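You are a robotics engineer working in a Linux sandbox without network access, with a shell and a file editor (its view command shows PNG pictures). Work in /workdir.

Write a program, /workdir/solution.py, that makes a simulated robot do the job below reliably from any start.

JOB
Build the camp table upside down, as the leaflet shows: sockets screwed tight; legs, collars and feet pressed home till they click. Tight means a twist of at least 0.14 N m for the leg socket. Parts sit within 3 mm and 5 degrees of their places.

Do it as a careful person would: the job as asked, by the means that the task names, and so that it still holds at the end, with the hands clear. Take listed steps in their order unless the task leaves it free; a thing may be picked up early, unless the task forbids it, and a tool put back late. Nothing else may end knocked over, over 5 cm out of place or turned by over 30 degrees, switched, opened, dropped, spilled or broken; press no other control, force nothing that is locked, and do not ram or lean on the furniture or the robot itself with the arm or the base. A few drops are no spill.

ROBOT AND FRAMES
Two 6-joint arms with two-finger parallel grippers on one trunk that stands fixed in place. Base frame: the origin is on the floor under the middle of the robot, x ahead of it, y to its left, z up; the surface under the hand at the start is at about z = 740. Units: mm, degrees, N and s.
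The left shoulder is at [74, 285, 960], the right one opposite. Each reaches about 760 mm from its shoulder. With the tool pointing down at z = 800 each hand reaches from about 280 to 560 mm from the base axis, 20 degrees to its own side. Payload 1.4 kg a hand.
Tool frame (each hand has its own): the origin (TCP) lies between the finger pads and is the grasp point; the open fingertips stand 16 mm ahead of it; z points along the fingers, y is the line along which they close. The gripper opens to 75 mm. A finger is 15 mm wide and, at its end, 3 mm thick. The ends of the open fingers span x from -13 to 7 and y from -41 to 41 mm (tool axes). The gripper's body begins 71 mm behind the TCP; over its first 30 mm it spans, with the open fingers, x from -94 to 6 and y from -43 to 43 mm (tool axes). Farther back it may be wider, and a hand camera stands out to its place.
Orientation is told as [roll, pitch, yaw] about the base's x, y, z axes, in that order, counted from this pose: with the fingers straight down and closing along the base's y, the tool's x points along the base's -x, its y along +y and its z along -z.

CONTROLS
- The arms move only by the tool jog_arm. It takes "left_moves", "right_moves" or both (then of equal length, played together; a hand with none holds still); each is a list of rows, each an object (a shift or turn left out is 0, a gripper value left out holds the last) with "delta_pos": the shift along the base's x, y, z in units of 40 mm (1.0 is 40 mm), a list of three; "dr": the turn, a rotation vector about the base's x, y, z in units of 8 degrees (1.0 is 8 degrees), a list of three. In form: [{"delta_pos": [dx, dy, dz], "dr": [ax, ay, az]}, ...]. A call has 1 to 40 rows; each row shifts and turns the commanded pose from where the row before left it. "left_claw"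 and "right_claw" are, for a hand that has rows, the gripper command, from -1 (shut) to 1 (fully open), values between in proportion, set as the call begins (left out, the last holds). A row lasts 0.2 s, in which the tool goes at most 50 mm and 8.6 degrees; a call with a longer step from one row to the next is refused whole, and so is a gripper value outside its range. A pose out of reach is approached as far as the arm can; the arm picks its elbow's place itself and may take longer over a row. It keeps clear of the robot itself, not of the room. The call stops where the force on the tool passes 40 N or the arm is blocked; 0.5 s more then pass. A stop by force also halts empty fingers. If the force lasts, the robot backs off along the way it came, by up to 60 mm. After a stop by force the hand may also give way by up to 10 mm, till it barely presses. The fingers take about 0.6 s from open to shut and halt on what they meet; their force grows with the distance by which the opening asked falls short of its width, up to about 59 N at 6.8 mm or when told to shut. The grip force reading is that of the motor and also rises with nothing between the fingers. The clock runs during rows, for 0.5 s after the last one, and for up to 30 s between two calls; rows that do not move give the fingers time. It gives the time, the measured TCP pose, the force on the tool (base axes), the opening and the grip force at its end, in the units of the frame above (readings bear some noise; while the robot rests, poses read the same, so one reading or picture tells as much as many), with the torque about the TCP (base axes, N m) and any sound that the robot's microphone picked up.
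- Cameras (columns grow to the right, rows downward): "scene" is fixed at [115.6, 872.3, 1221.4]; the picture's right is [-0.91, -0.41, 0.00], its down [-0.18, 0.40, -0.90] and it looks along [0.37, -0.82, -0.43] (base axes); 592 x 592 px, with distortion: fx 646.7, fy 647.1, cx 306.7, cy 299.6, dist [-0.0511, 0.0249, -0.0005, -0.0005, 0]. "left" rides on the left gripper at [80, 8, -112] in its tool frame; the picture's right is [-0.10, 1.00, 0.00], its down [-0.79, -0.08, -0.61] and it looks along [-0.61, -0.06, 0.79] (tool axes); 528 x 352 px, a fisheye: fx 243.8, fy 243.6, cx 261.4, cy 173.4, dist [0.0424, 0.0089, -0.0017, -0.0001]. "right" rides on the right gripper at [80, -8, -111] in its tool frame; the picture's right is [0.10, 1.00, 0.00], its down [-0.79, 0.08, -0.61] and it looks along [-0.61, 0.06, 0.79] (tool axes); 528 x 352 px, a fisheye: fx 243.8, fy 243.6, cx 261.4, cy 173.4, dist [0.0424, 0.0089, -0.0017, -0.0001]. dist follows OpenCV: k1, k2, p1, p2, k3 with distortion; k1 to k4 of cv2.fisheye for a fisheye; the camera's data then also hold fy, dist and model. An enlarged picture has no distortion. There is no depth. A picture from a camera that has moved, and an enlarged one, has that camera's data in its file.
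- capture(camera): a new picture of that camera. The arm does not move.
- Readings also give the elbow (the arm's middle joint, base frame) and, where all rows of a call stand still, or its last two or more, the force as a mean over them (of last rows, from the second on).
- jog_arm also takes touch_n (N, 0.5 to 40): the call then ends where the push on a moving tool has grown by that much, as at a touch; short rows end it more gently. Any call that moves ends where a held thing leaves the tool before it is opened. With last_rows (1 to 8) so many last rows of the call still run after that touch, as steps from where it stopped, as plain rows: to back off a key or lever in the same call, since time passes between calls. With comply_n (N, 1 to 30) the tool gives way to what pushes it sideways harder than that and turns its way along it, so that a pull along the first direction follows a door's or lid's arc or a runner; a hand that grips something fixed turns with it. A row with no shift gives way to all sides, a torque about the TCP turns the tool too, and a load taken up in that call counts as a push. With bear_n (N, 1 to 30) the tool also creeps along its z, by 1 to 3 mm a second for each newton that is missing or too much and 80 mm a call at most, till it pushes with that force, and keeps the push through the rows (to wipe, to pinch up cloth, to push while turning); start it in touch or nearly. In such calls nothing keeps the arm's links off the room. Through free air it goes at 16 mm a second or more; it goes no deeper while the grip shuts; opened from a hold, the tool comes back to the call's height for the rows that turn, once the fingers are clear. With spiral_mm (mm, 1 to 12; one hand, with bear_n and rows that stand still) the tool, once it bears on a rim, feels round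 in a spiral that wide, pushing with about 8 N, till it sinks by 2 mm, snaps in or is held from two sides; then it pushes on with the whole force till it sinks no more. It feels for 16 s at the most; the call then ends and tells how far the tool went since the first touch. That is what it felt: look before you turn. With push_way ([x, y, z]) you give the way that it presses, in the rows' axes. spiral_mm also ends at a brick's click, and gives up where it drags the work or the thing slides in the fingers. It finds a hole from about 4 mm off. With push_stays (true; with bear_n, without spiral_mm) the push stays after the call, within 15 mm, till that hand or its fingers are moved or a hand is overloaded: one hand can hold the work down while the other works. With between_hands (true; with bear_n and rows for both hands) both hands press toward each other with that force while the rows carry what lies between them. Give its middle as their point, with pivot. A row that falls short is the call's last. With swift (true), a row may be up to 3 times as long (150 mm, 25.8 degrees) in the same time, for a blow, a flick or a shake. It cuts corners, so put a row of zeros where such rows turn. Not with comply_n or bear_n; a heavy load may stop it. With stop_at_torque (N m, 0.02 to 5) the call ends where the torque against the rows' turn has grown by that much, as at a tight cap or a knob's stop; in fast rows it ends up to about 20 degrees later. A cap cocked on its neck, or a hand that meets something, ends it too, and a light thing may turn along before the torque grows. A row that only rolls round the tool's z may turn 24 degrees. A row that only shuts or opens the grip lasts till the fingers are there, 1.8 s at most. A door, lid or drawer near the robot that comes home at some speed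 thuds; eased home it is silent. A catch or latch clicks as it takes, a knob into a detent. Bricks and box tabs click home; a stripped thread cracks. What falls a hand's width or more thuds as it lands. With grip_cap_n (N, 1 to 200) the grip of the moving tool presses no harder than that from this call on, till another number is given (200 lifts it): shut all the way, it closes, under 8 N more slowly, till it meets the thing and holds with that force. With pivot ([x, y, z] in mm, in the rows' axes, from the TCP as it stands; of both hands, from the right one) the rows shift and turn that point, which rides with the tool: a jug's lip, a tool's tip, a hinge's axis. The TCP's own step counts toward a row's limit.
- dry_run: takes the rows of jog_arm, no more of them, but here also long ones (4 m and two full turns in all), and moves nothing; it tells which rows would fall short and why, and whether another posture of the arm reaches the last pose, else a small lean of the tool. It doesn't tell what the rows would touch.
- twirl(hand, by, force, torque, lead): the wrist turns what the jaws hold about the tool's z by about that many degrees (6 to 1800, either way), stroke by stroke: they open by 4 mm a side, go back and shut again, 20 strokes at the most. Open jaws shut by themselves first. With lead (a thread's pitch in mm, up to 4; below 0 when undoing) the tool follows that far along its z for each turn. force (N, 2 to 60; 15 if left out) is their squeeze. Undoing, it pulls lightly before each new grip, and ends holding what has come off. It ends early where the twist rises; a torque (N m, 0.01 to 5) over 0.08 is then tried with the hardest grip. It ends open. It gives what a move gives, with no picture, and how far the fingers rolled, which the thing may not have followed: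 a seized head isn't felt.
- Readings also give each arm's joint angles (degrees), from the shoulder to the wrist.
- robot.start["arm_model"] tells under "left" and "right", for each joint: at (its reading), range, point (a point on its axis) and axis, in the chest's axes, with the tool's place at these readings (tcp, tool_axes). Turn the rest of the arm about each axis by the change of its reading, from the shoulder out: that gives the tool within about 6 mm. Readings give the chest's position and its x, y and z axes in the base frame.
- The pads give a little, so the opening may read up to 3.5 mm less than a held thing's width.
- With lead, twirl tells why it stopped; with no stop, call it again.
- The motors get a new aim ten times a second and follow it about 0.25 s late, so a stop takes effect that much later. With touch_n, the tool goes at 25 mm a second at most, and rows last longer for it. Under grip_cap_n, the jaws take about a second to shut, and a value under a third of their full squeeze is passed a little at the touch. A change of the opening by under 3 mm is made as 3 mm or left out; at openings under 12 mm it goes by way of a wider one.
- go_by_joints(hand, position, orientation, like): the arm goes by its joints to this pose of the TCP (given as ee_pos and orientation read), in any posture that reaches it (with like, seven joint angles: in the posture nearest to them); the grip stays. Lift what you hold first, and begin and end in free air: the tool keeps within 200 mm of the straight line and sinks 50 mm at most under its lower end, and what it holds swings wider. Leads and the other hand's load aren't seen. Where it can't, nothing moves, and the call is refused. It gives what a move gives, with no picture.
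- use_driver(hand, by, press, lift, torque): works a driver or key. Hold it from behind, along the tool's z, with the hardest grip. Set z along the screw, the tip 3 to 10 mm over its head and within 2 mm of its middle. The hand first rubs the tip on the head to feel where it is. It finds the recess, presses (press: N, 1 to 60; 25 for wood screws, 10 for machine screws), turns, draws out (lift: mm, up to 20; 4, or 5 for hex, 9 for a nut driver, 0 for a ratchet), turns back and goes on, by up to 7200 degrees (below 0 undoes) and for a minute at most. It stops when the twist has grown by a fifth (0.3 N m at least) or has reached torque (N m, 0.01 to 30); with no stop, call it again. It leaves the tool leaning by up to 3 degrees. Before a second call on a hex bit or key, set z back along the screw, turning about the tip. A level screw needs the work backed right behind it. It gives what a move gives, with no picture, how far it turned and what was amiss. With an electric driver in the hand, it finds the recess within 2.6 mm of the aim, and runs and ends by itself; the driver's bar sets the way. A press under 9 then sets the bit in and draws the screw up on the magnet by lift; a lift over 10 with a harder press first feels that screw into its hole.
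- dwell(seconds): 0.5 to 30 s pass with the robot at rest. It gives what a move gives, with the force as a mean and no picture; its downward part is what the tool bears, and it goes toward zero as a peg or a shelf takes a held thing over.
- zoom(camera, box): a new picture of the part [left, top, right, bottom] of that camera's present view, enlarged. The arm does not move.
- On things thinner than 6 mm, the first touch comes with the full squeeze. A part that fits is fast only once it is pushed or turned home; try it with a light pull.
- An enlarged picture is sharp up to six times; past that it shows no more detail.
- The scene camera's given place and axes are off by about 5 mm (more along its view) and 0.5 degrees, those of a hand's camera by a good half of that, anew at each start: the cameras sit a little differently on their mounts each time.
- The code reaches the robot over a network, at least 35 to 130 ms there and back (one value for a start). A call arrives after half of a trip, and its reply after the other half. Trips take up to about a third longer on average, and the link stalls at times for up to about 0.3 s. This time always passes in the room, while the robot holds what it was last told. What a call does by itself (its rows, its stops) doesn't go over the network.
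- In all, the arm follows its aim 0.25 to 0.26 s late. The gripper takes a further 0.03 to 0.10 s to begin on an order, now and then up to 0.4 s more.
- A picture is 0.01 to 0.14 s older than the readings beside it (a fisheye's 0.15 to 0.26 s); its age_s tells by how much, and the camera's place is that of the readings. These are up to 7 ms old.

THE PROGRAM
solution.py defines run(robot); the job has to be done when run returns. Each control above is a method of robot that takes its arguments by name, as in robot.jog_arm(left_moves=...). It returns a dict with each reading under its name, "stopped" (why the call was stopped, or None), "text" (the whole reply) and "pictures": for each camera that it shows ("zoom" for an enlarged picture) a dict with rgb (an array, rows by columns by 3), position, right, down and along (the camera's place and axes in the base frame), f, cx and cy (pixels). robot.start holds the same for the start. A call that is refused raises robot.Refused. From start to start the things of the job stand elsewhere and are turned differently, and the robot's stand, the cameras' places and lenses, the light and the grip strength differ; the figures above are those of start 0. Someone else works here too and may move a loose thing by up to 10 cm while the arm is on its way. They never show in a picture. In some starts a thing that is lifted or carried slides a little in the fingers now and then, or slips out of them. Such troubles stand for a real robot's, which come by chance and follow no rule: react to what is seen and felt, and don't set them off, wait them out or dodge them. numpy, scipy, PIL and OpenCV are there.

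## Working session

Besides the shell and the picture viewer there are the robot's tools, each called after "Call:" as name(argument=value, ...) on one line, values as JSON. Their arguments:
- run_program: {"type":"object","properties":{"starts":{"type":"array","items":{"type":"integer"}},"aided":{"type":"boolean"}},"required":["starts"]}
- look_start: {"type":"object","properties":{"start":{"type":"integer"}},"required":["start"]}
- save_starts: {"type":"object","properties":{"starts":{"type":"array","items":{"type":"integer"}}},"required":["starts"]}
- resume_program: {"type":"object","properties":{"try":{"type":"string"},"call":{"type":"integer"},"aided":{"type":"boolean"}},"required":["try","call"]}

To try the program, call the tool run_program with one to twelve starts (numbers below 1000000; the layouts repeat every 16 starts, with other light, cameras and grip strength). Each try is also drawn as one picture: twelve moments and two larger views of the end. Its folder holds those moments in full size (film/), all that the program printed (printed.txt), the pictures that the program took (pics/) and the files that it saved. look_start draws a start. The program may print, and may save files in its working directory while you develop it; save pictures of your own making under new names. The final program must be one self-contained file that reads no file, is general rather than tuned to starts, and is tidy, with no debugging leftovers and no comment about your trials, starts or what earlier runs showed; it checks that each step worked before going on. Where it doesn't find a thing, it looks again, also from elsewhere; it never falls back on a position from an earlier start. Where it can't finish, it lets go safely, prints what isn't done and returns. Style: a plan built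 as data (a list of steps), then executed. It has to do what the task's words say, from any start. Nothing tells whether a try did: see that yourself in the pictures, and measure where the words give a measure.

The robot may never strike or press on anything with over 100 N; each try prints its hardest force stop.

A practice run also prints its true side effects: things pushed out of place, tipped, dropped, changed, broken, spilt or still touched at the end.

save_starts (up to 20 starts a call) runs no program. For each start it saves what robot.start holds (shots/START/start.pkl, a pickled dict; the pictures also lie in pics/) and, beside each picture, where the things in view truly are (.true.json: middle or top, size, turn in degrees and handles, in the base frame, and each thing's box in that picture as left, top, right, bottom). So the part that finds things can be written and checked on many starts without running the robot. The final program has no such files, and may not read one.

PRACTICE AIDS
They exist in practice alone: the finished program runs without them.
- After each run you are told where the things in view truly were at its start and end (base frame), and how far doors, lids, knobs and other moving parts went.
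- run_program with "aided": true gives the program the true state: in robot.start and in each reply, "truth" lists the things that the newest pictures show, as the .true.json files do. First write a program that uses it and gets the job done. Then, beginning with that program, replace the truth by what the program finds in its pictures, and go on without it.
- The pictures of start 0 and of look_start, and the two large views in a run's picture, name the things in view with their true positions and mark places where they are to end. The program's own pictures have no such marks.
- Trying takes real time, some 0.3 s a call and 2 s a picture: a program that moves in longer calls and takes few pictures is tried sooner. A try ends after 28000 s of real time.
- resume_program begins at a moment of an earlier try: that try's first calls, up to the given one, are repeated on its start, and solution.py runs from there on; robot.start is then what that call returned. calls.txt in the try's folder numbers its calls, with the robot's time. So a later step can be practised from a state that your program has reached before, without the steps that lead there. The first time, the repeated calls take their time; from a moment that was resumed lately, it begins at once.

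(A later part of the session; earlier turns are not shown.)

```bash
cd /workdir && cat src/e_arm.py src/f_world.py
```

```text
# ---------------------------------------------------------------- driving an arm and its camera

OPEN, BACK_OFF = 75.0, 36.0


def read_pose(reply, hand):
    turn = Rotation.from_euler("xyz", reply[hand + "_orientation"], degrees=True).as_matrix()
    return pose(turn @ np.diag([-1.0, 1.0, -1.0]), reply[hand + "_ee_pos"])


def between(start, end, count):
    twist = twist_between(start, end)
    return [nudged(start, twist * k / count) for k in range(1, count + 1)]


class Arm:
    """One arm. Its aim is the pose it would read if nothing pushed on it; its tool pose is the true one."""

    def __init__(self, robot, hand, belief):
        self.robot, self.hand, self.belief = robot, hand, belief
        self.reply, self.lens = robot.start, robot.start["pictures"][hand]
        self.aim, self.lead = self.reading, np.zeros(6)
        self.clicks, self.grasp = 0, None

    @property
    def reading(self):
        return read_pose(self.reply, self.hand)

    @property
    def joints(self):
        return backward(self.hand, self.reading)

    @property
    def tool(self):
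        return self.belief.tool(self.hand, self.joints)

    @property
    def width(self):
        return self.reply[self.hand + "_grip_width"]

    def play(self, aims, rest=1, **options):
        """Moves the aim through these poses, a row each; every joint is led by what its friction swallows."""
        rows = []
        for aim in aims:
            for step in between(self.aim, aim, 1 + int(max(norm(twist_between(self.aim, aim).reshape(2, 3)) / (7.7, 38)))):
                here, there = backward(self.hand, self.aim), backward(self.hand, step)
                lead = np.clip(self.lead + 6 * (there - here), -JOINT_FRICTION, JOINT_FRICTION)
                twist = (twist_between(self.aim, step) + twist_between(forward(self.hand, there), forward(self.hand, there + lead))
                         - twist_between(forward(self.hand, here), forward(self.hand, here + self.lead)))
                count = 1 + int(max(norm(twist.reshape(2, 3)) / (8.5, 49)))
                rows += [{"delta_pos": (twist[3:] / 40 / count).tolist(), "dr": (twist[:3] / 8 / count).tolist()}] * count
                self.aim, self.lead = step, lead
        rows += [{}] * rest
        for first in range(0, len(rows), 40):
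            self.reply = self.robot.jog_arm(**{self.hand + "_moves": rows[first:first + 40]}, **options)
            self.clicks += "click" in self.reply["text"].lower()
            if self.reply["stopped"]:
                self.aim, self.lead = self.reading, np.zeros(6)
                raise Setback(f"the {self.hand} arm was stopped: {self.reply['stopped']}")

    def settle(self, goal, within):
        """Corrects for friction and sag till the readings show this pose, or backs off if it is held up."""
        wound = np.zeros(6)
        for turn in range(4):
            self.aim = self.reading
            error = twist_between(self.aim, goal)
            if (norm(error.reshape(2, 3)) < (0.65 * within, within)).all():
                return
            if turn == 3 or error[5] < -1 and self.reply[self.hand + "_force"][2] > 6:
                break
            self.play([goal])
            wound += error
        if norm(error[3:]) > 2.5 and wound[3:] @ unit(error[3:]) > 2 * norm(error[3:]):
            self.play([nudged(self.aim, -wound)])
            self.aim = self.reading
        if norm(error[3:]) > within + 5:
            raise Setback(f"something is in the {self.hand} hand's way")

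    def follow(self, waypoints, pace=35.0):
        """Runs through joint angles, at so many mm a row."""
        aims, here = [], self.joints
        for there in waypoints:
            samples = forward(self.hand, np.linspace(here, there, 21))
            steps = twist_between(samples[:-1], samples[1:])
            count = 1 + int(20 * max(norm(steps[:, :3]).max() / 7.4, norm(steps[:, 3:]).max() / pace))
            aims += list(forward(self.hand, np.linspace(here, there, count + 1)[1:]))
            here = there
        self.aim = self.reading
        self.play(aims)
        self.settle(aims[-1], 6.0)

    def reading_for(self, tool):
        joints = self.belief.joints_for(self.hand, tool)
        if np.min(joint_room(joints)) < -1:
            raise Setback(f"a pose is out of the {self.hand} arm's reach")
        return forward(self.hand, joints)

    def slide(self, tool, within=None, pace=10.0):
        """Moves the tool straight to a true pose, and settles there if a tolerance is given."""
        goal = self.reading_for(tool)
        twist = twist_between(self.aim, goal)
        self.play(between(self.aim, goal, 1 + int(max(norm(twist[:3]) / 5, norm(twist[3:]) / pace))))
        if within:
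            self.settle(goal, within)

    def seek(self, tool, depth=3.5):
        """Lets the held part feel its way, pressing lightly, into an opening that it touches at this pose."""
        bias = np.zeros(6)
        for k in range(12):
            goal = moved(tool, np.r_[0.25 * max(0, k - 3) * RING[19 * k % len(RING)], 0])
            self.play([self.pushing(moved(nudged(goal, bias), -3.5 * UP), min(0.4 * k, 1.6))])
            error = twist_between(self.tool, goal)
            if error[5] > depth:
                self.play([self.reading_for(moved(nudged(tool, bias), -(error[5] + 1) * UP))])
                return True
            bias[:5] += np.clip(0.6 * error[:5], -2, 2) * (error[5] < 1.5)
        return False

    def lower(self, tool, until, stride=8.0):
        """Goes gently down to a height above this pose, or till it is held up; returns the height reached."""
        aimed = self.aim[2, 3] - self.reading[2, 3] + self.tool[2, 3] - tool[2, 3]
        while True:
            height = self.tool[2, 3] - tool[2, 3]
            if height < until + 1 or height - aimed > 7 or aimed < until - 4:
                return height
            aimed -= np.clip(aimed - until + 1, 3, stride)
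            self.slide(moved(tool, aimed * UP), pace=4)

    def ease(self):
        """Stops pushing."""
        self.play([self.reading])

    def pushing(self, tool, force):
        """The aim at which the tool, held up at this pose, presses straight down with a force."""
        joints = backward(self.hand, self.reading_for(tool))
        return forward(self.hand, joints + wind_up(self.hand, joints, -force * UP, forward(self.hand, joints)[:3, 3]))

    def grip(self, width, squeeze=200):
        self.play([], rest=3, grip_cap_n=squeeze, **{self.hand + "_claw": float(np.clip(2 * width / OPEN - 1, -1, 1))})

    def pinch(self, grasp, squeeze=200):
        self.grasp = grasp
        self.grip(0, squeeze)
        if not -4.5 < self.width - grasp.width < 3:
            raise Setback(f"the {self.hand} fingers didn't close on the part as they should")

    def twist(self, tools):
        """Turns clockwise through these poses with fingers that may slip; returns the degrees turned."""
        before = self.tool
        try:
            self.play(self.reading_for(tools))
        except Setback:
            if "left the tool" not in self.reply["stopped"]:
                raise
        return (10 - twist_between(before, self.tool)[2]) % 360 - 10

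    def back_off(self):
        self.aim = self.reading
        self.slide(self.tool @ shift(z=-BACK_OFF))

    def view(self, picture):
        view = View(picture, self.belief.camera(self.hand, self.joints))
        for vertices in hand_pieces(self.width + 1):
            view.hide(carry(self.tool, vertices), 1.5)
        return view

    def capture(self):
        return self.view(self.robot.capture(camera=self.hand)["pictures"][self.hand])

    def zoom(self, points, margin=8):
        """An enlarged picture that shows these points."""
        camera = self.belief.camera(self.hand, self.joints)
        pixels = lens_pixels(self.lens, carry(inverse(camera), points))
        least = max(45, 60 * self.lens["f"] / norm(np.mean(points, 0) - camera[:3, 3]))
        size = np.array(self.lens["rgb"].shape[1::-1])
        half = np.minimum(max(least, np.ptp(pixels, axis=0).max() / 2 + margin), size / 2)
        middle = np.clip((pixels.min(0) + pixels.max(0)) / 2, half, size - half)
        box = [int(value) for value in np.r_[middle - half, middle + half]]
        return self.view(self.robot.zoom(camera=self.hand, box=box)["pictures"]["zoom"])

    def find_fingers(self):
        """Measures how the camera sits against the open fingers."""
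        tips = finger_pieces(self.width, FINGER[:3])
        view = self.zoom(carry(self.tool, [(7, side * self.width / 2, z) for side in (-1, 1) for z in (16, -20)]))
        view.frame, view.hidden[:] = self.belief.seats[self.hand], 0
        fit = fit_shape([view], [("dark", vertices) for vertices in tips], np.eye(4), doubt(0.1, 3))
        if fit.quality < 0.6:
            raise Setback(f"the {self.hand} fingers don't stand out in the picture")
        self.belief.eyes[self.hand] = inverse(fit.frame) @ view.frame


# ---------------------------------------------------------------- what stands where

PARKED = {hand: backward(hand, pointing(40 * SIDE[hand], 10, MOUNT[hand] + (230, 50, 90))) for hand in HANDS}


@dataclass(eq=False)
class Part:
    """A thing with its pose relative to the board, the top or a hand; the slot is the corner it is on."""
    kind: str
    base: str
    local: np.ndarray
    slot: int = None
    turned: float = 0.0
    done: bool = False


def balls(points, radius):
    points = np.reshape(points, (-1, 3))
    return np.c_[points, np.full(len(points), radius)]


def spaced(start, end, step):
    return np.linspace(start, end, 2 + int(np.max(np.abs(np.subtract(end, start))) / step))


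@functools.cache
def hand_balls(width):
    """Balls (x, y, z, radius) that cover the fingers, the gripper and its camera, in the tool frame."""
    sections, cover = np.array(FINGER)[::-1], []
    for z in (16, 12, 8, 3, -3, -11, -19, -27, -35, -44, -53, -58, -63):
        least, front, back = (np.interp(z, sections[:, 0], sections[:, k]) for k in (1, 2, 3))
        step, radius = (5, 0) if z > -12 else (11, 2)
        face = np.vstack([spaced((7, 0, z), (least, 0, z), step), spaced((7, front, z), (least, back, z), step)])
        cover += [balls((face + [0, width / 2, 0]) * [1, side, 1], radius) for side in (1, -1)]
    half = max(43, width / 2 + 26) - 7
    for z in (-71, -93):
        cover.append(balls([(x, y, z) for x in spaced(-87, 0, 16) for y in spaced(-half, half, 16)], 11))
    cover.append(balls(spaced((-TOOL_OFFSET, 0, -120), (-TOOL_OFFSET, 0, -190), 25), 36))
    cover.append(balls(spaced((-10, 0, -128), (75, 0, -122), 12), 13))
    cover.append(balls([(87, -8, -120), (87, 8, -120)], 23))
    return np.vstack(cover)


@functools.cache
def part_balls(kind):
    cover = []
    for start, end, radius in SHAPES[kind].cylinders:
        axis = spaced(start, end, 7)
        thin = radius < 9
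        cover.append(balls(axis if thin else axis[:, None] + np.c_[radius * RING[::4], np.zeros(12)], radius * thin))
    return np.vstack(cover)


def carry_balls(frames, cover):
    centres = cover[:, :3] @ np.swapaxes(frames[..., :3, :3], -1, -2) + frames[..., None, :3, 3]
    return np.concatenate([centres, np.broadcast_to(cover[:, 3:], centres.shape[:-1] + (1,))], -1)


def link_balls(hand, joints):
    """Balls that cover the elbow, the forearm and the wrist."""
    _, points, axes = chain(hand, joints)
    elbow, wrist, cross = (points[..., k, :] for k in (2, 3, 4))
    centres = [elbow + share * (wrist - elbow) for share in np.linspace(0, 1, 6)]
    centres += [cross, cross - 62 * SIDE[hand] * axes[..., 4, :]]
    return np.concatenate([np.stack(centres, -2), np.full(elbow.shape[:-1] + (len(centres), 1), 48.0)], -1)


def signed_distance(beyond):
    return norm(np.maximum(beyond, 0)) + np.minimum(beyond.max(-1), 0)


class Obstacles:
    """Boxes (frame, low corner, high corner) and cylinders (start, end, radius)."""

    FAR = 25.0

    def __init__(self, boxes, cylinders):
        self.boxes = [(inverse(frame @ shift(*np.add(low, high) / 2)), np.subtract(high, low) / 2)
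                      for frame, low, high in boxes]
        starts, ends, self.radii = (np.array(column, float) for column in zip(*cylinders))
        self.centres, self.axes, self.halves = (starts + ends) / 2, unit(ends - starts), norm(ends - starts) / 2

    def gap(self, covers):
        """The least distance from each set of balls to any obstacle, up to FAR."""
        gaps = np.full(len(covers), self.FAR)
        for first in range(0, len(covers), 64):
            some = covers[first:first + 64].astype(np.float32)
            points, radii = some[..., :3].reshape(-1, 3), some[..., 3].ravel()
            least = np.full(len(points), self.FAR, np.float32)
            for back, half in self.boxes:
                beyond = np.abs(points @ back[:3, :3].T.astype(np.float32) + back[:3, 3].astype(np.float32)) - half
                near = np.flatnonzero(np.maximum(np.maximum(beyond[:, 0], beyond[:, 1]), beyond[:, 2]) < radii + self.FAR)
                least[near] = np.minimum(least[near], signed_distance(beyond[near]) - radii[near])
            reach = np.hypot(self.halves, self.radii) + self.FAR
            rows, k = np.nonzero(cdist(points, self.centres) < reach + radii[:, None])
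            offset = points[rows] - self.centres[k]
            along = np.sum(offset * self.axes[k], -1)
            aside = norm(offset - along[:, None] * self.axes[k])
            distance = signed_distance(np.c_[aside - self.radii[k], np.abs(along) - self.halves[k]]) - radii[rows]
            np.minimum.at(least, rows, distance.astype(np.float32))
            gaps[first:first + 64] = least.reshape(len(some), -1).min(1)
        return gaps


class World:
    def __init__(self, belief, arms):
        self.belief, self.arms = belief, arms
        self.parts = [Part(kind, "board", shift(*cup)) for cup in CUPS for kind in ("cup", "leg")]
        self.parts += [Part("stud", "top", shift(*corner, TOP_THICK), slot) for slot, corner in enumerate(CORNERS)]
        self.parts += [Part(kind, "board", shift(0, y, 7)) for kind, y in CRADLES]

    def base(self, name):
        return self.arms[name].tool if name in HANDS else getattr(self.belief, name)

    def frame(self, part):
        return self.base(part.base) @ part.local

    def mouth(self, part):
        return carry(self.frame(part), SHAPES[part.kind].mouth)

    def middle(self, part):
        return carry(self.frame(part), SHAPES[part.kind].middle)

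    def put(self, part, frame, base="board"):
        part.base, part.local = base, inverse(self.base(base)) @ frame

    def fitted(self, kind, slot):
        return next((part for part in self.parts if (part.kind, part.slot) == (kind, slot)), None)

    def stack(self, part):
        """A part and whatever shares its upright axis."""
        return [other for other in self.parts if norm((self.frame(other) - self.frame(part))[:2, 3]) < 6]

    def level(self, points, radius=0.0):
        """The height of the highest surface within a radius of each point."""
        board, top = self.belief.board, self.belief.top
        on_top, on_board = ((np.abs(carry(inverse(frame), points)[..., :2]) < half + radius).all(-1)
                            for frame, half in ((top, TOP_HALF), (board, BOARD_HALF)))
        return board[2, 3] + np.where(on_top, TOP_THICK, np.where(on_board, 0, -BOARD_THICK))

    def rest(self, kind, frame):
        """This pose, raised or lowered until the part touches what is under it."""
        corners = carry(frame, SHAPES[kind].vertices)
        corners = np.vstack([corners, (corners[len(RING):] + corners[:-len(RING)]) / 2])
        return moved(frame, UP * (self.level(corners) - corners[:, 2]).max())

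    def loose(self, kind):
        return [part for part in self.parts if part.kind == kind and part.slot is None]

    def held(self, hand):
        return next((part for part in self.parts if part.base == hand), None)

    def mask(self, view, skip=(), within=np.inf):
        """Hides the arms and the known things, as far as they are within a distance of the camera."""
        bodies = [carry(self.belief.board @ LEAFLET[0], block(*LEAFLET[1:]))]
        bodies += [carry(self.frame(part), vertices[::1 + len(vertices) // 16]) for part in self.parts
                   if part not in skip for _, vertices in SHAPES[part.kind].pieces]
        for arm in self.arms.values():
            bodies += [ball[:3] + block((-35,) * 3, (35,) * 3) for ball in link_balls(arm.hand, arm.joints)[:6]]
            if view.distance(self.belief.camera(arm.hand, arm.joints)[:3, 3]) > 30:
                bodies += [carry(arm.tool, vertices) for vertices in hand_pieces(arm.width) + [CAMERA_BODY]]
        for vertices in bodies:
            if view.distance(vertices.mean(0)) < within:
                view.hide(vertices, 2.5)

    def obstacles(self, hand=None, skip=(), surfaces=True, later=False):
        """What is in a hand's way now, or later when the other arm is parked."""
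        board, top = self.belief.board, self.belief.top
        boxes = [(board @ LEAFLET[0], *LEAFLET[1:]),
                 (board, (-900, -900, -500), (900, TABLE_LOW[1] + 10, 900)),
                 (np.eye(4), (-100, -440, 800), (170, 440, 880))]
        if surfaces:
            boxes += [(board, (TABLE_LOW[0], -900, -90), (900, 900, -BOARD_THICK)),
                      (board, (*-BOARD_HALF, -20), (*BOARD_HALF, 0)), (top, (*-TOP_HALF, -9), (*TOP_HALF, TOP_THICK))]
        cylinders = [(*carry(self.frame(part), [start, end]), radius) for part in self.parts
                     if part not in skip and part.base != hand for start, end, radius in SHAPES[part.kind].cylinders]
        cylinders += [(*carry(top, [(x, -100, TOP_THICK), (x, 100, TOP_THICK)]), 3.5) for x in (-43, 43)]
        cylinders += [(*carry(board, [(x, y, 0), (x, y, 14)]), 9) for kind, y in CRADLES
                      for x in (18 - SHAPES[kind].rod, SHAPES[kind].rod - 18)]
        for other in self.arms.values():
            if hand and other.hand != hand:
                joints = PARKED[other.hand] if later else other.joints
                points, tool = chain(other.hand, joints)[1], self.belief.tool(other.hand, joints)
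                cylinders += [(points[k], points[k + 1] + 40 * unit(points[k + 1] - points[k]), 65) for k in (1, 2, 3)]
                cylinders += [(*carry(tool, [(-44, 0, -200), (-30, 0, 20)]), 100), (*carry(tool, [(0, 0, -120), (115, 0, -120)]), 40)]
        return Obstacles(boxes, cylinders)

    def gaps(self, obstacles, hand, joints, width, load=None, spare=0.0):
        """Clearances of an arm in these postures; load is the kind and tool-frame pose of what it holds."""
        cover = hand_balls(round(width))
        cover = cover + np.outer(cover[:, 3] > 0, [0, 0, 0, spare])
        if load:
            cover = np.vstack([cover, carry_balls(load[1], part_balls(load[0]))])
        tools = self.belief.tool(hand, joints)
        return obstacles.gap(np.concatenate([carry_balls(tools, cover), link_balls(hand, joints)], -2))
```

```bash
cd /workdir && cat src/g_plan.py src/h_find.py
```

```text
# ---------------------------------------------------------------- grips, routes and paths

LIFT, HOVER = 34.0, 14.0
REGRIP = 1.2
EYE = pose(rotation(-37.6 * EY) @ rotation(90 * UP), (80, 0, -112))


@dataclass
class Grasp:
    """The tool's pose in a part's frame, the width held, the opening to come with, and how poor a hold it is."""
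    frame: np.ndarray
    width: float
    opening: float
    cost: float


def in_view(points, width):
    """Whether the hand's camera has a free sight of these tool-frame points."""
    local = carry(inverse(EYE), points)
    framed = np.abs(np.arctan2(local[:, :2], local[:, 2:])) < np.radians([50, 37])
    free = angle((points - EYE[:3, 3]) * [1, 0, 1], UP) < (50 if width > 11 else 27)
    return framed.all(-1) & free


def rod_grasps(shape):
    """Pinches of a brace's rod, deep ones for a cradle and shallow ones for a level surface."""
    low, high, width = shape.bands[0]
    found = []
    for turn, roll, tilt, floor in itertools.product((0, 180), range(-45, 46, 15), range(-45, 46, 15), (-4.5, 1.7)):
        opening = width + (14 if abs(roll) < 20 and floor < 0 else 7)
        tool = shift(z=5) @ spin(EX, roll) @ pointing(turn, tilt, (0, 0, 0))
        lowest = carry(tool, block((-5.6, -opening / 2 - 2.7, 0), (7, opening / 2 + 2.7, 0)))[:, 2].min()
        reach = min(7.0, (lowest - floor) / -tool[2, 2])
        grip = reach + 6 * math.tan(math.radians(abs(tilt)))
        cost = abs(roll) / 60 + abs(tilt) / 150 + 2 / max(grip, 0.1) + 1.0 * (floor > 0)
        found += [Grasp(shift(along) @ tool @ shift(z=reach - 16), width, opening, cost + abs(along) / 120)
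                  for along in np.linspace(low + 16, high - 16, 5) if grip > 3]
    return found


@functools.cache
def grasps(kind):
    """A spread of pinches in which the fingers have a line of contact and touch nothing else."""
    shape = SHAPES[kind]
    if shape.rod:
        return rod_grasps(shape)
    body, sections, found = Obstacles([], shape.cylinders), np.array(FINGER)[::-1], []
    for (low, high, width), tilt in itertools.product(shape.bands, range(-140, 141, 10)):
        line = balls(np.outer(np.arange(low + 0.25, high, 0.5), UP), 0)
        cover = hand_balls(round(width + 1.5))
        fingers, rest = cover[cover[:, 3] <= 2] * [1, 1, 1, 0], cover[cover[:, 3] > 2]
        short = high - low < 25
        heights = spaced(low - 2, high + 2, 1) if short else spaced(low + 9, high - 9, 25)
        tools = np.array([pointing(0, tilt, (0, 0, height)) @ shift(z=-depth) for height in heights for depth in (2, 6, 9.5)])
        x, _, z = np.moveaxis(carry_balls(inverse(tools), line)[..., :3], -1, 0)
        inside = np.minimum(np.minimum(16 - z, 7 - x), 0.8 * (x - np.interp(z, sections[:, 0], sections[:, 1])))
        contact = np.minimum(np.sum(np.clip((inside - 1) / 3, 0, 1) * (z > -25), -1) / 2, 14)
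        placed = carry_balls(tools, fingers)
        fine = (contact > 3.4) & (body.gap(placed) > 0) & (body.gap(carry_balls(tools, rest)) > 3)
        if abs(tilt) < 70:
            fine &= placed[..., 2].min(-1) > 2.4
        tips = (tools @ shift(z=16))[:, :3, 3]
        merit = np.where(fine, contact + 0.02 * (tips[:, 2] - 5 * np.abs(tips[:, 0])), -np.inf)
        for _ in range(4):
            k = merit.argmax()
            if np.isfinite(merit[k]):
                unseen = not in_view(carry(inverse(tools[k]), [[0, 0, shape.middle[2] * short]]), width)[0]
                found.append(Grasp(tools[k], width, width + 14, 4 / contact[k] + 1.5 * unseen))
                merit[norm(tips - tips[k]) < (2.9 if short else 12)] = -np.inf
    if kind == "socket":
        found += [Grasp(shift(*shape.middle) @ spin(EX, side) @ pointing(0, 0, (0, 0, 13)), 40, 54, 0.9) for side in (-90, 90)]
    return found


def strain(joints, least=3.0):
    room = joint_room(joints)
    return np.where(room > least, np.maximum(0, 1 - room / 18), np.inf) + np.abs(joints[..., 4:] - [90, 0]).sum(-1) / 300


class Stance:
    """A pose of a part, maybe on supports that it is slid onto, and what coming and going there costs each hand.

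    The costs, by grasp and symmetry, begin as hopeful guesses and are checked on demand.
    """

    def __init__(self, world, part, frame, rise=LIFT, supports=(), force=0.0, extra=0.0, spare=0.0, choices=None):
        rise = world.mouth(supports[0])[2] - frame[2, 3] + HOVER if supports else rise
        self.world, self.part, self.frame, self.rise, self.supports = world, part, frame, rise, supports
        self.force, self.extra, self.spare = force, extra, spare
        self.grasps = choices or grasps(part.kind)
        self.tools = frame @ SHAPES[part.kind].symmetries @ np.array([grasp.frame for grasp in self.grasps])[:, None]
        self.openings = np.array([grasp.opening for grasp in self.grasps])
        heights = self.tools[..., 2, :] @ np.array([(7, 0, 16, 1), (-5.6, 0, 16, 1), (-94, 0, -63, 1), (87, 0, -120, 1)]).T
        sideways = np.abs(self.tools[..., 2, 1])
        tips = heights[..., :2].min(-1) - sideways * (self.openings[:, None] / 2 + 2.7)
        body = np.minimum(heights[..., 2] - 43 * sideways, heights[..., 3] - 23) + BOARD_THICK
        above = np.minimum(tips, body) > world.level(carry(frame, SHAPES[part.kind].middle), -20) + 1.5
        self.costs, self.checked, self.obstacles = {}, {}, {}
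        for hand in HANDS:
            self.costs[hand], self.checked[hand] = np.full(above.shape, np.inf), np.zeros(above.shape, bool)
            guess = world.belief.guess_joints(hand, np.array([self.tools[above], moved(self.tools[above], rise * UP)]))
            self.costs[hand][above] = strain(guess, -3).max(0) + extra

    def check(self, hand, indices, count=3):
        """Checks the most hopeful symmetries of these grasps for reach and clearance, also on the way up and back."""
        costs, world = self.costs[hand], self.world
        best = np.argsort(costs[indices], axis=1)[:, :count]
        rows, columns = np.repeat(indices, best.shape[1]), best.ravel()
        fresh = np.isfinite(costs[rows, columns]) & ~self.checked[hand][rows, columns]
        rows, columns = rows[fresh], columns[fresh]
        if not len(rows):
            return
        if hand not in self.obstacles:
            self.obstacles[hand] = world.obstacles(hand, [self.part], later=True)
        tools = self.tools[rows, columns]
        ways = [moved(tools, share * self.rise * UP) for share in (0, 0.5, 1)] + [tools @ shift(z=-share * BACK_OFF) for share in (0.5, 1)]
        joints = world.belief.joints_for(hand, np.array(ways), 2)
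        pressed = joints[0] + wind_up(hand, joints[0], -self.force * UP, tools[:, :3, 3])
        found = strain(joints, 3 + self.spare).max(0) + self.extra
        found += np.where(joint_room(pressed) > 0, norm(pressed - joints[0]) / 20, 3)
        least = np.full(len(rows), np.inf)
        for posture, opening in itertools.product(joints, set(self.openings[rows])):
            alive = np.isfinite(found) & (least > 1.5) & (self.openings[rows] == opening)
            if alive.any():
                gaps = world.gaps(self.obstacles[hand], hand, posture[alive], opening, spare=self.spare)
                least[alive] = np.minimum(least[alive], gaps)
        found += 0.5 * np.maximum(0, 1 - least / 10) + 1.0 * np.maximum(0, 1 - least / 4)
        costs[rows, columns] = np.where(least > 1.5, found, np.inf)
        self.checked[hand][rows, columns] = True

    def hopes(self):
        """Costs by hand, grasp and symmetry; unchecked ones count as a little worse than guessed."""
        return np.array([self.costs[hand] + 0.3 * ~self.checked[hand] for hand in HANDS])

    def best(self, hand):
        """The cheapest cost and tool pose for one hand."""
        while True:
            hopes = self.hopes()[HANDS.index(hand)]
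            g, k = np.unravel_index(hopes.argmin(), hopes.shape)
            if np.isinf(hopes[g, k]) or self.checked[hand][g, k]:
                return hopes[g, k], self.tools[g, k]
            self.check(hand, np.argsort(hopes.min(1))[:8])


@dataclass
class Move:
    """One grip; pick is the tool's pose in the part's frame."""
    hand: str
    grasp: Grasp
    pick: np.ndarray
    target: Stance


def cheapest_moves(start, stops, goals, limit=np.inf):
    """The cheapest chain of grips from a stance to a goal, by way of any stops, and its cost."""
    nodes = [start, *stops, *goals]
    own = np.array([grasp.cost for grasp in start.grasps]) + REGRIP
    hopes = np.array([node.hopes().min(-1) for node in nodes], np.float32)
    lengths = np.array([(hope + own + hopes).min((1, 2)) for hope in hopes])
    while True:
        graph = np.where(np.isfinite(lengths), lengths, 0)
        graph[-len(goals):] = 0
        costs, before = dijkstra(graph, indices=0, return_predecessors=True)
        path = [len(nodes) - len(goals) + costs[-len(goals):].argmin()]
        if not costs[path[0]] < limit:
            return [], np.inf
        while path[0]:
            path.insert(0, before[path[0]])
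        moves = []
        for i, j in zip(path, path[1:]):
            both = hopes[i] + own + hopes[j]
            h, g = np.unravel_index(both.argmin(), both.shape)
            hand, picks = HANDS[h], {k: nodes[k].hopes()[h, g].argmin() for k in (i, j)}
            if all(nodes[k].checked[hand][g, picks[k]] for k in (i, j)):
                moves.append(Move(hand, start.grasps[g], inverse(nodes[i].frame) @ nodes[i].tools[g, picks[i]], nodes[j]))
                continue
            for k in (i, j):
                nodes[k].check(hand, np.argsort(both[h])[:min(8, np.isfinite(both[h]).sum())])
                hopes[k] = nodes[k].hopes().min(-1)
                lengths[k] = lengths[:, k] = (hopes[k] + own + hopes).min((1, 2))
            break
        else:
            return moves, costs[path[-1]]


def free_spots(world, part, anchors, heading=0):
    """Level places with room around them for a part, one near each anchor and well apart."""
    shape, board = SHAPES[part.kind], world.belief.board
    length = 2 * shape.rod or shape.height * (part.kind == "leg")
    reach = 20 if length else shape.height / 2 + 12
    offsets = spaced(-length / 2, length / 2, 25)[:, None] * (rotation(heading * UP) @ EX)
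    spots = carry(board, [(x, y, 0) for x in range(-130, 131, 13) for y in range(-520, 400, 13)])
    ends = spots[:, None] + offsets[[0, len(offsets) // 2, -1]]
    spots[:, 2] = world.level(ends, reach + 4).max(1)
    spots = spots[spots[:, 2] == world.level(ends, -reach - 4).min(1)]
    obstacles = world.obstacles(skip=[part], surfaces=False)
    room = obstacles.gap(balls(spots[:, None] + offsets + 12 * UP, reach).reshape(len(spots), -1, 4))
    wide = obstacles.gap(balls(spots + 90 * UP, 60)[:, None])
    costs, chosen = np.where(room > 4, -room / 25 - wide / 50, np.inf), []
    for anchor in anchors:
        if np.isfinite(costs).any():
            chosen.append(spots[np.argmin(costs + norm((spots - anchor)[:, :2]) / 150)])
            costs[norm(spots - chosen[-1]) < 45] = np.inf
    return chosen


def stages(world, part, goal, choices=None):
    """Stances in which a part can be set down to be gripped anew."""
    shape, board, top = SHAPES[part.kind], world.belief.board, world.belief.top
    anchors = np.array([(*xy, goal[2]) for xy in ((420, 0), (420, -220), goal[:2], (400, 120), (450, 300))])
    if shape.rod:
        frames = [board @ shift(0, y, 7) for kind, y in CRADLES if kind == part.kind]
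        if part.kind == "short brace":
            frames += [top @ shift(0, y, home("long brace", 0)[2, 3] + 8.5) for y in (0, -50, 50)]
        frames += [resting(part.kind, 0, heading, spot) for heading in (0, 90, 45, 135)
                   for spot in free_spots(world, part, anchors, heading)]
    elif part.kind == "leg":
        frames = [resting(part.kind, 90, heading + turn, spot) for heading in range(0, 180, 30)
                  for spot in free_spots(world, part, anchors[:2], heading) for turn in (0, 180)]
    else:
        spots = free_spots(world, part, np.vstack([anchors] * 2))
        frames = [resting(part.kind, 0, 0, spot) for spot in spots]
        frames += [resting(part.kind, shape.tilts[1], heading, spot) for spot in spots[:2] for heading in range(0, 360, 45)]
    taken = [world.frame(other) for other in world.parts if other.kind == part.kind and other.base not in HANDS]
    places = [(frame, []) for frame in frames] + [(world.frame(cup), [cup]) for cup in world.loose("cup") if part.kind == "leg"]
    for frame, supports in places:
        if all(norm(other[:3, 3] - frame[:3, 3]) > 20 or angle(other[:3, 2], frame[:3, 2]) > 20 for other in taken):
            yield Stance(world, part, frame, supports=supports, spare=3, choices=choices)


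def route(world, part, goals):
    """The moves that take a part to one of its goals; none if there is no way."""
    start = Stance(world, part, world.frame(part))
    moves, cost = cheapest_moves(start, [], goals)
    if cost > 4.5:
        longer, _ = cheapest_moves(start, list(stages(world, part, goals[0].frame[:3, 3])), goals, cost - 0.5)
        moves = longer or moves
    return moves


def firmest_move(world, part):
    """The grip that suits best for pressing a part where it stands."""
    start, goal = (Stance(world, part, world.frame(part), 0, force=25) for _ in range(2))
    moves, _ = cheapest_moves(start, [], [goal])
    if not moves:
        raise Setback(f"the {part.kind} can't be gripped where it stands")
    return moves[0]


def longest_stroke(world, part, frame):
    """The hand, the grasp and the clockwise run of spins, in degrees, that turn a socket best."""
    upper = {round(angle(grasp.frame[:3, 2], -UP)): replace(grasp, opening=44) for grasp in grasps(part.kind)[::-1]
             if grasp.frame[2, 3] > 25 and grasp.frame[0, 2] >= 0 and grasp.frame[2, 2] < -0.45}
    stance, best = Stance(world, part, frame, 5, spare=3, choices=list(upper.values())), (0.0, None)
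    for hand in HANDS:
        stance.check(hand, np.arange(len(upper)), 36)
        for (tilt, grasp), costs in zip(upper.items(), stance.costs[hand]):
            for first, count in itertools.product(range(36), range(4, 19)):
                merit = np.sum(1.3 - costs[(first - np.arange(count)) % 36]) * (1 - tilt / 120)
                if merit > best[0]:
                    best = (merit, (hand, grasp, 10.0 * (first - np.arange(count))))
    return best[1]


def joint_span(start, end):
    """About how far the hand travels between two postures, in mm."""
    return norm((end - start) * [9, 8, 6, 4, 3.5, 2.5])


def find_path(world, hand, goal, width, load=None, margin=18.0):
    """Joint waypoints to a goal posture, by way of raised postures where the straight way is blocked."""
    start, obstacles = world.arms[hand].joints, world.obstacles(hand)
    ends = np.array([start, goal])
    tight = world.gaps(obstacles, hand, ends, width, load) - 1.5

    @functools.cache
    def free(i, j):
        samples = np.linspace(nodes[i], nodes[j], 2 + int(joint_span(nodes[i], nodes[j]) / 12))
        needed = np.minimum(margin, (tight + 0.15 * joint_span(ends, samples[:, None])).min(-1))
        return all((world.gaps(obstacles, hand, samples[k::4], width, load) >= needed[k::4]).all()
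                   for k in range(min(4, len(samples))))

    tools = world.belief.tool(hand, ends)
    lifts = [np.array([0, -a, -b, c, 0, 0]) for a, b, c in ((12, 0, 6), (25, 0, 12), (25, 20, 30), (45, -10, 20))]
    near = [[joints + lift for lift in lifts]
            + [world.belief.joints_for(hand, moved(tool, up * UP - back * unit((tool[:3, 3] - MOUNT[hand]) * [1, 1, 0])), 2)
               for up, back in ((40, 0), (90, 0), (150, 0), (40, 60), (110, 70), (200, 80))]
            + [world.belief.joints_for(hand, tool @ shift(z=-70), 2)] for joints, tool in zip(ends, tools)]
    nodes = [start, goal] + [joints for side in near for joints in side if joint_room(joints) > 1]
    nodes += list(np.clip(np.random.default_rng().normal(ends.mean(0) - [0, 25, 5, 0, 0, 0], [20, 15, 20, 25, 20, 30], (12, 6)),
                          JOINT_LOW + 5, JOINT_HIGH - 5))
    nodes = np.array(nodes)
    usable = np.r_[True, True, world.gaps(obstacles, hand, nodes[2:], width, load) > min(margin, tight.min() + 5)]
    lengths = np.where(usable & usable[:, None], joint_span(nodes, nodes[:, None]) + 40, np.inf)
    while True:
        _, before = dijkstra(np.where(np.isfinite(lengths), lengths, 0), indices=1, return_predecessors=True)
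        if before[0] < 0:
            raise Setback(f"no clear path for the {hand} arm")
        path = [0]
        while path[-1] != 1:
            path.append(before[path[-1]])
        blocked = next((edge for edge in zip(path, path[1:]) if not free(*edge)), None)
        if blocked is None:
            return nodes[path[1:]]
        lengths[blocked], lengths[blocked[::-1]] = np.inf, np.inf


def viewpoints(world, hand, targets, distance, seen_from=(), skip=(), beside=None):
    """Postures from which a hand's camera has a free view of some points, best first.

    The view is steep, or from the side where it is to watch the arm beside it at work.
    """
    target = np.mean(targets, 0)
    turns = np.array([pointing(heading, tilt, (0, 0, 0)) for heading in range(-120, 121, 15) for tilt in range(-15, 96, 10)])
    rays = np.concatenate([turns[:, :3, :3] @ rotation(-a * EY)[:, 2] for a in (12, 27)] * 4)
    ranges = np.repeat(distance * np.array([1, 1.25, 1.5, 1.8]), len(rays) // 4)
    eyes = target - rays * ranges[:, None]
    turns = np.concatenate([turns] * 8)
    joints = world.belief.joints_for(hand, moved(turns, eyes - turns[:, :3, :3] @ EYE[:3, 3]), 2)
    costs = (strain(joints) + np.abs(angle(rays, -UP) - (60 if beside else 0)) / 40 + ranges / distance
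             + np.abs(joints[:, 4:] - [90, 0]).sum(-1) / 200 + joint_span(joints, world.arms[hand].joints) / 1500)
    for eye in seen_from:
        costs += 2 * np.maximum(0, 1 - angle(rays, target - eye) / 30)
        if beside:
            costs += 1.5 * np.abs(unit(rays[:, :2]) @ unit((target - eye)[:2])) ** 2 / len(seen_from)
    order = np.argsort(costs)[:min(400, np.isfinite(costs).sum())]
    order = order[world.gaps(world.obstacles(hand, later=not beside), hand, joints[order], OPEN) > 20][:80]
    things = world.obstacles(skip=skip, surfaces=False)
    for point in targets if len(order) else ():
        sights = point + (eyes[order] - point)[:, None] * np.linspace(0.08, 1, 30)[:, None]
        hidden = things.gap(balls(sights, 12).reshape(-1, 30, 4)) < 0
        if beside:
            cover = np.vstack([carry_balls(beside.tool, hand_balls(round(beside.width))), link_balls(beside.hand, beside.joints)])
            hidden |= (cdist(sights.reshape(-1, 3), cover[:, :3]) < cover[:, 3] + 9).reshape(len(order), -1).any(1)
        costs[order] += 1.5 * hidden
    return list(joints[order[np.argsort(costs[order])]])
# ---------------------------------------------------------------- finding loose parts

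STOCK = {"socket": 4, "leg": 4, "long brace": 2, "short brace": 2, "collar": 4, "foot": 4}
GOOD_FIT = 0.6


def disc(diameter):
    return cv2.getStructuringElement(cv2.MORPH_ELLIPSE, (diameter, diameter))


def suspects(world, view):
    """Places where something stands out from the table, clearest first, with the kinds it may be."""
    xs, ys = np.arange(TABLE_LOW[0] - 4, 330, 2.0), np.arange(TABLE_LOW[1] + 10, TABLE_HIGH[1], 2.0)
    ground = carry(world.belief.board, np.stack(np.broadcast_arrays(xs[:, None], ys[None], 4.0), -1))
    pixels, rays = view.project(ground), ground - view.frame[:3, 3]
    colour = view.sample(view.image, pixels)
    seen = (view.sample(view.hidden, pixels, 1) == 0) & (angle(rays, -UP) < 52) & (angle(rays, view.frame[:3, 2]) < 55)
    light = np.log(colour.max(-1) + 10) * seen
    darkness = cv2.morphologyEx(light.astype(np.float32), cv2.MORPH_BLACKHAT, disc(27))
    cues = [(tint(colour, "blue") - 0.4, ["collar"]), (tint(colour, "orange") - 0.9, ["leg"]),
            (darkness / 0.3 * greyness(colour), ["socket", "foot", "long brace", "short brace"])]
    found = []
    for cue, kinds in cues:
        cue = cv2.morphologyEx((cue * seen).astype(np.float32), cv2.MORPH_OPEN, disc(3))
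        cue = cv2.GaussianBlur(cue, (0, 0), 2.0)
        for i, j in np.argwhere((cue > 0.45) & (cue == cv2.dilate(cue, disc(19)))):
            near = (slice(max(i - 9, 0), i + 10), slice(max(j - 9, 0), j + 10))
            found.append((cue[i, j], np.average(ground[near], (0, 1), cue[near].clip(0) ** 2), kinds))
    return [entry[1:] for entry in sorted(found, key=lambda entry: -entry[0])]


def leans(kind, frame):
    return min(abs(angle(frame[:3, 2], UP) - tilt) for tilt in SHAPES[kind].tilts) > 7


def refine(world, view, kind, frame):
    """Fits a part that rests on the table, starting from a close guess."""
    tilt = 6 if leans(kind, frame) else 0.7
    return fit_shape([view], SHAPES[kind].pieces, world.rest(kind, frame), doubt([tilt, tilt, 4], [1.5, 1.5, 0.8]),
                     SHAPES[kind].middle)


def identify(world, view, point, kinds):
    """The kind and fit that best explain what lies at a point, in any pose that it can rest in."""
    def guesses(tilts):
        return [(kind, world.rest(kind, resting(kind, tilt, heading, point))) for kind in kinds for tilt in tilts(kind)
                for heading in (range(0, 360, 12) if tilt % 180 else [0])]

    def fits(candidates, count):
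        chosen = []
        for _, kind, frame in search(view, candidates, 22):
            if len(chosen) < count and all(kind != other or angle(frame[:3, 2], known[:3, 2]) > 25 for other, known in chosen):
                chosen.append((kind, frame))
        return [(kind, refine(world, view, kind, frame)) for kind, frame in chosen]

    def merit(entry):
        kind, fit = entry
        return fit.quality + 0.05 * (kind == "socket") + 0.05 * (fit.frame[2, 2] > 0.9) - 0.06 * leans(kind, fit.frame)

    found = fits(guesses(lambda kind: SHAPES[kind].tilts), 4)
    if world.level(point, 30) != world.level(point, -30):
        found += fits(guesses(lambda kind: (20, 40, 60, 78, 112, 128)), 2)
    return max(found, key=merit)
```

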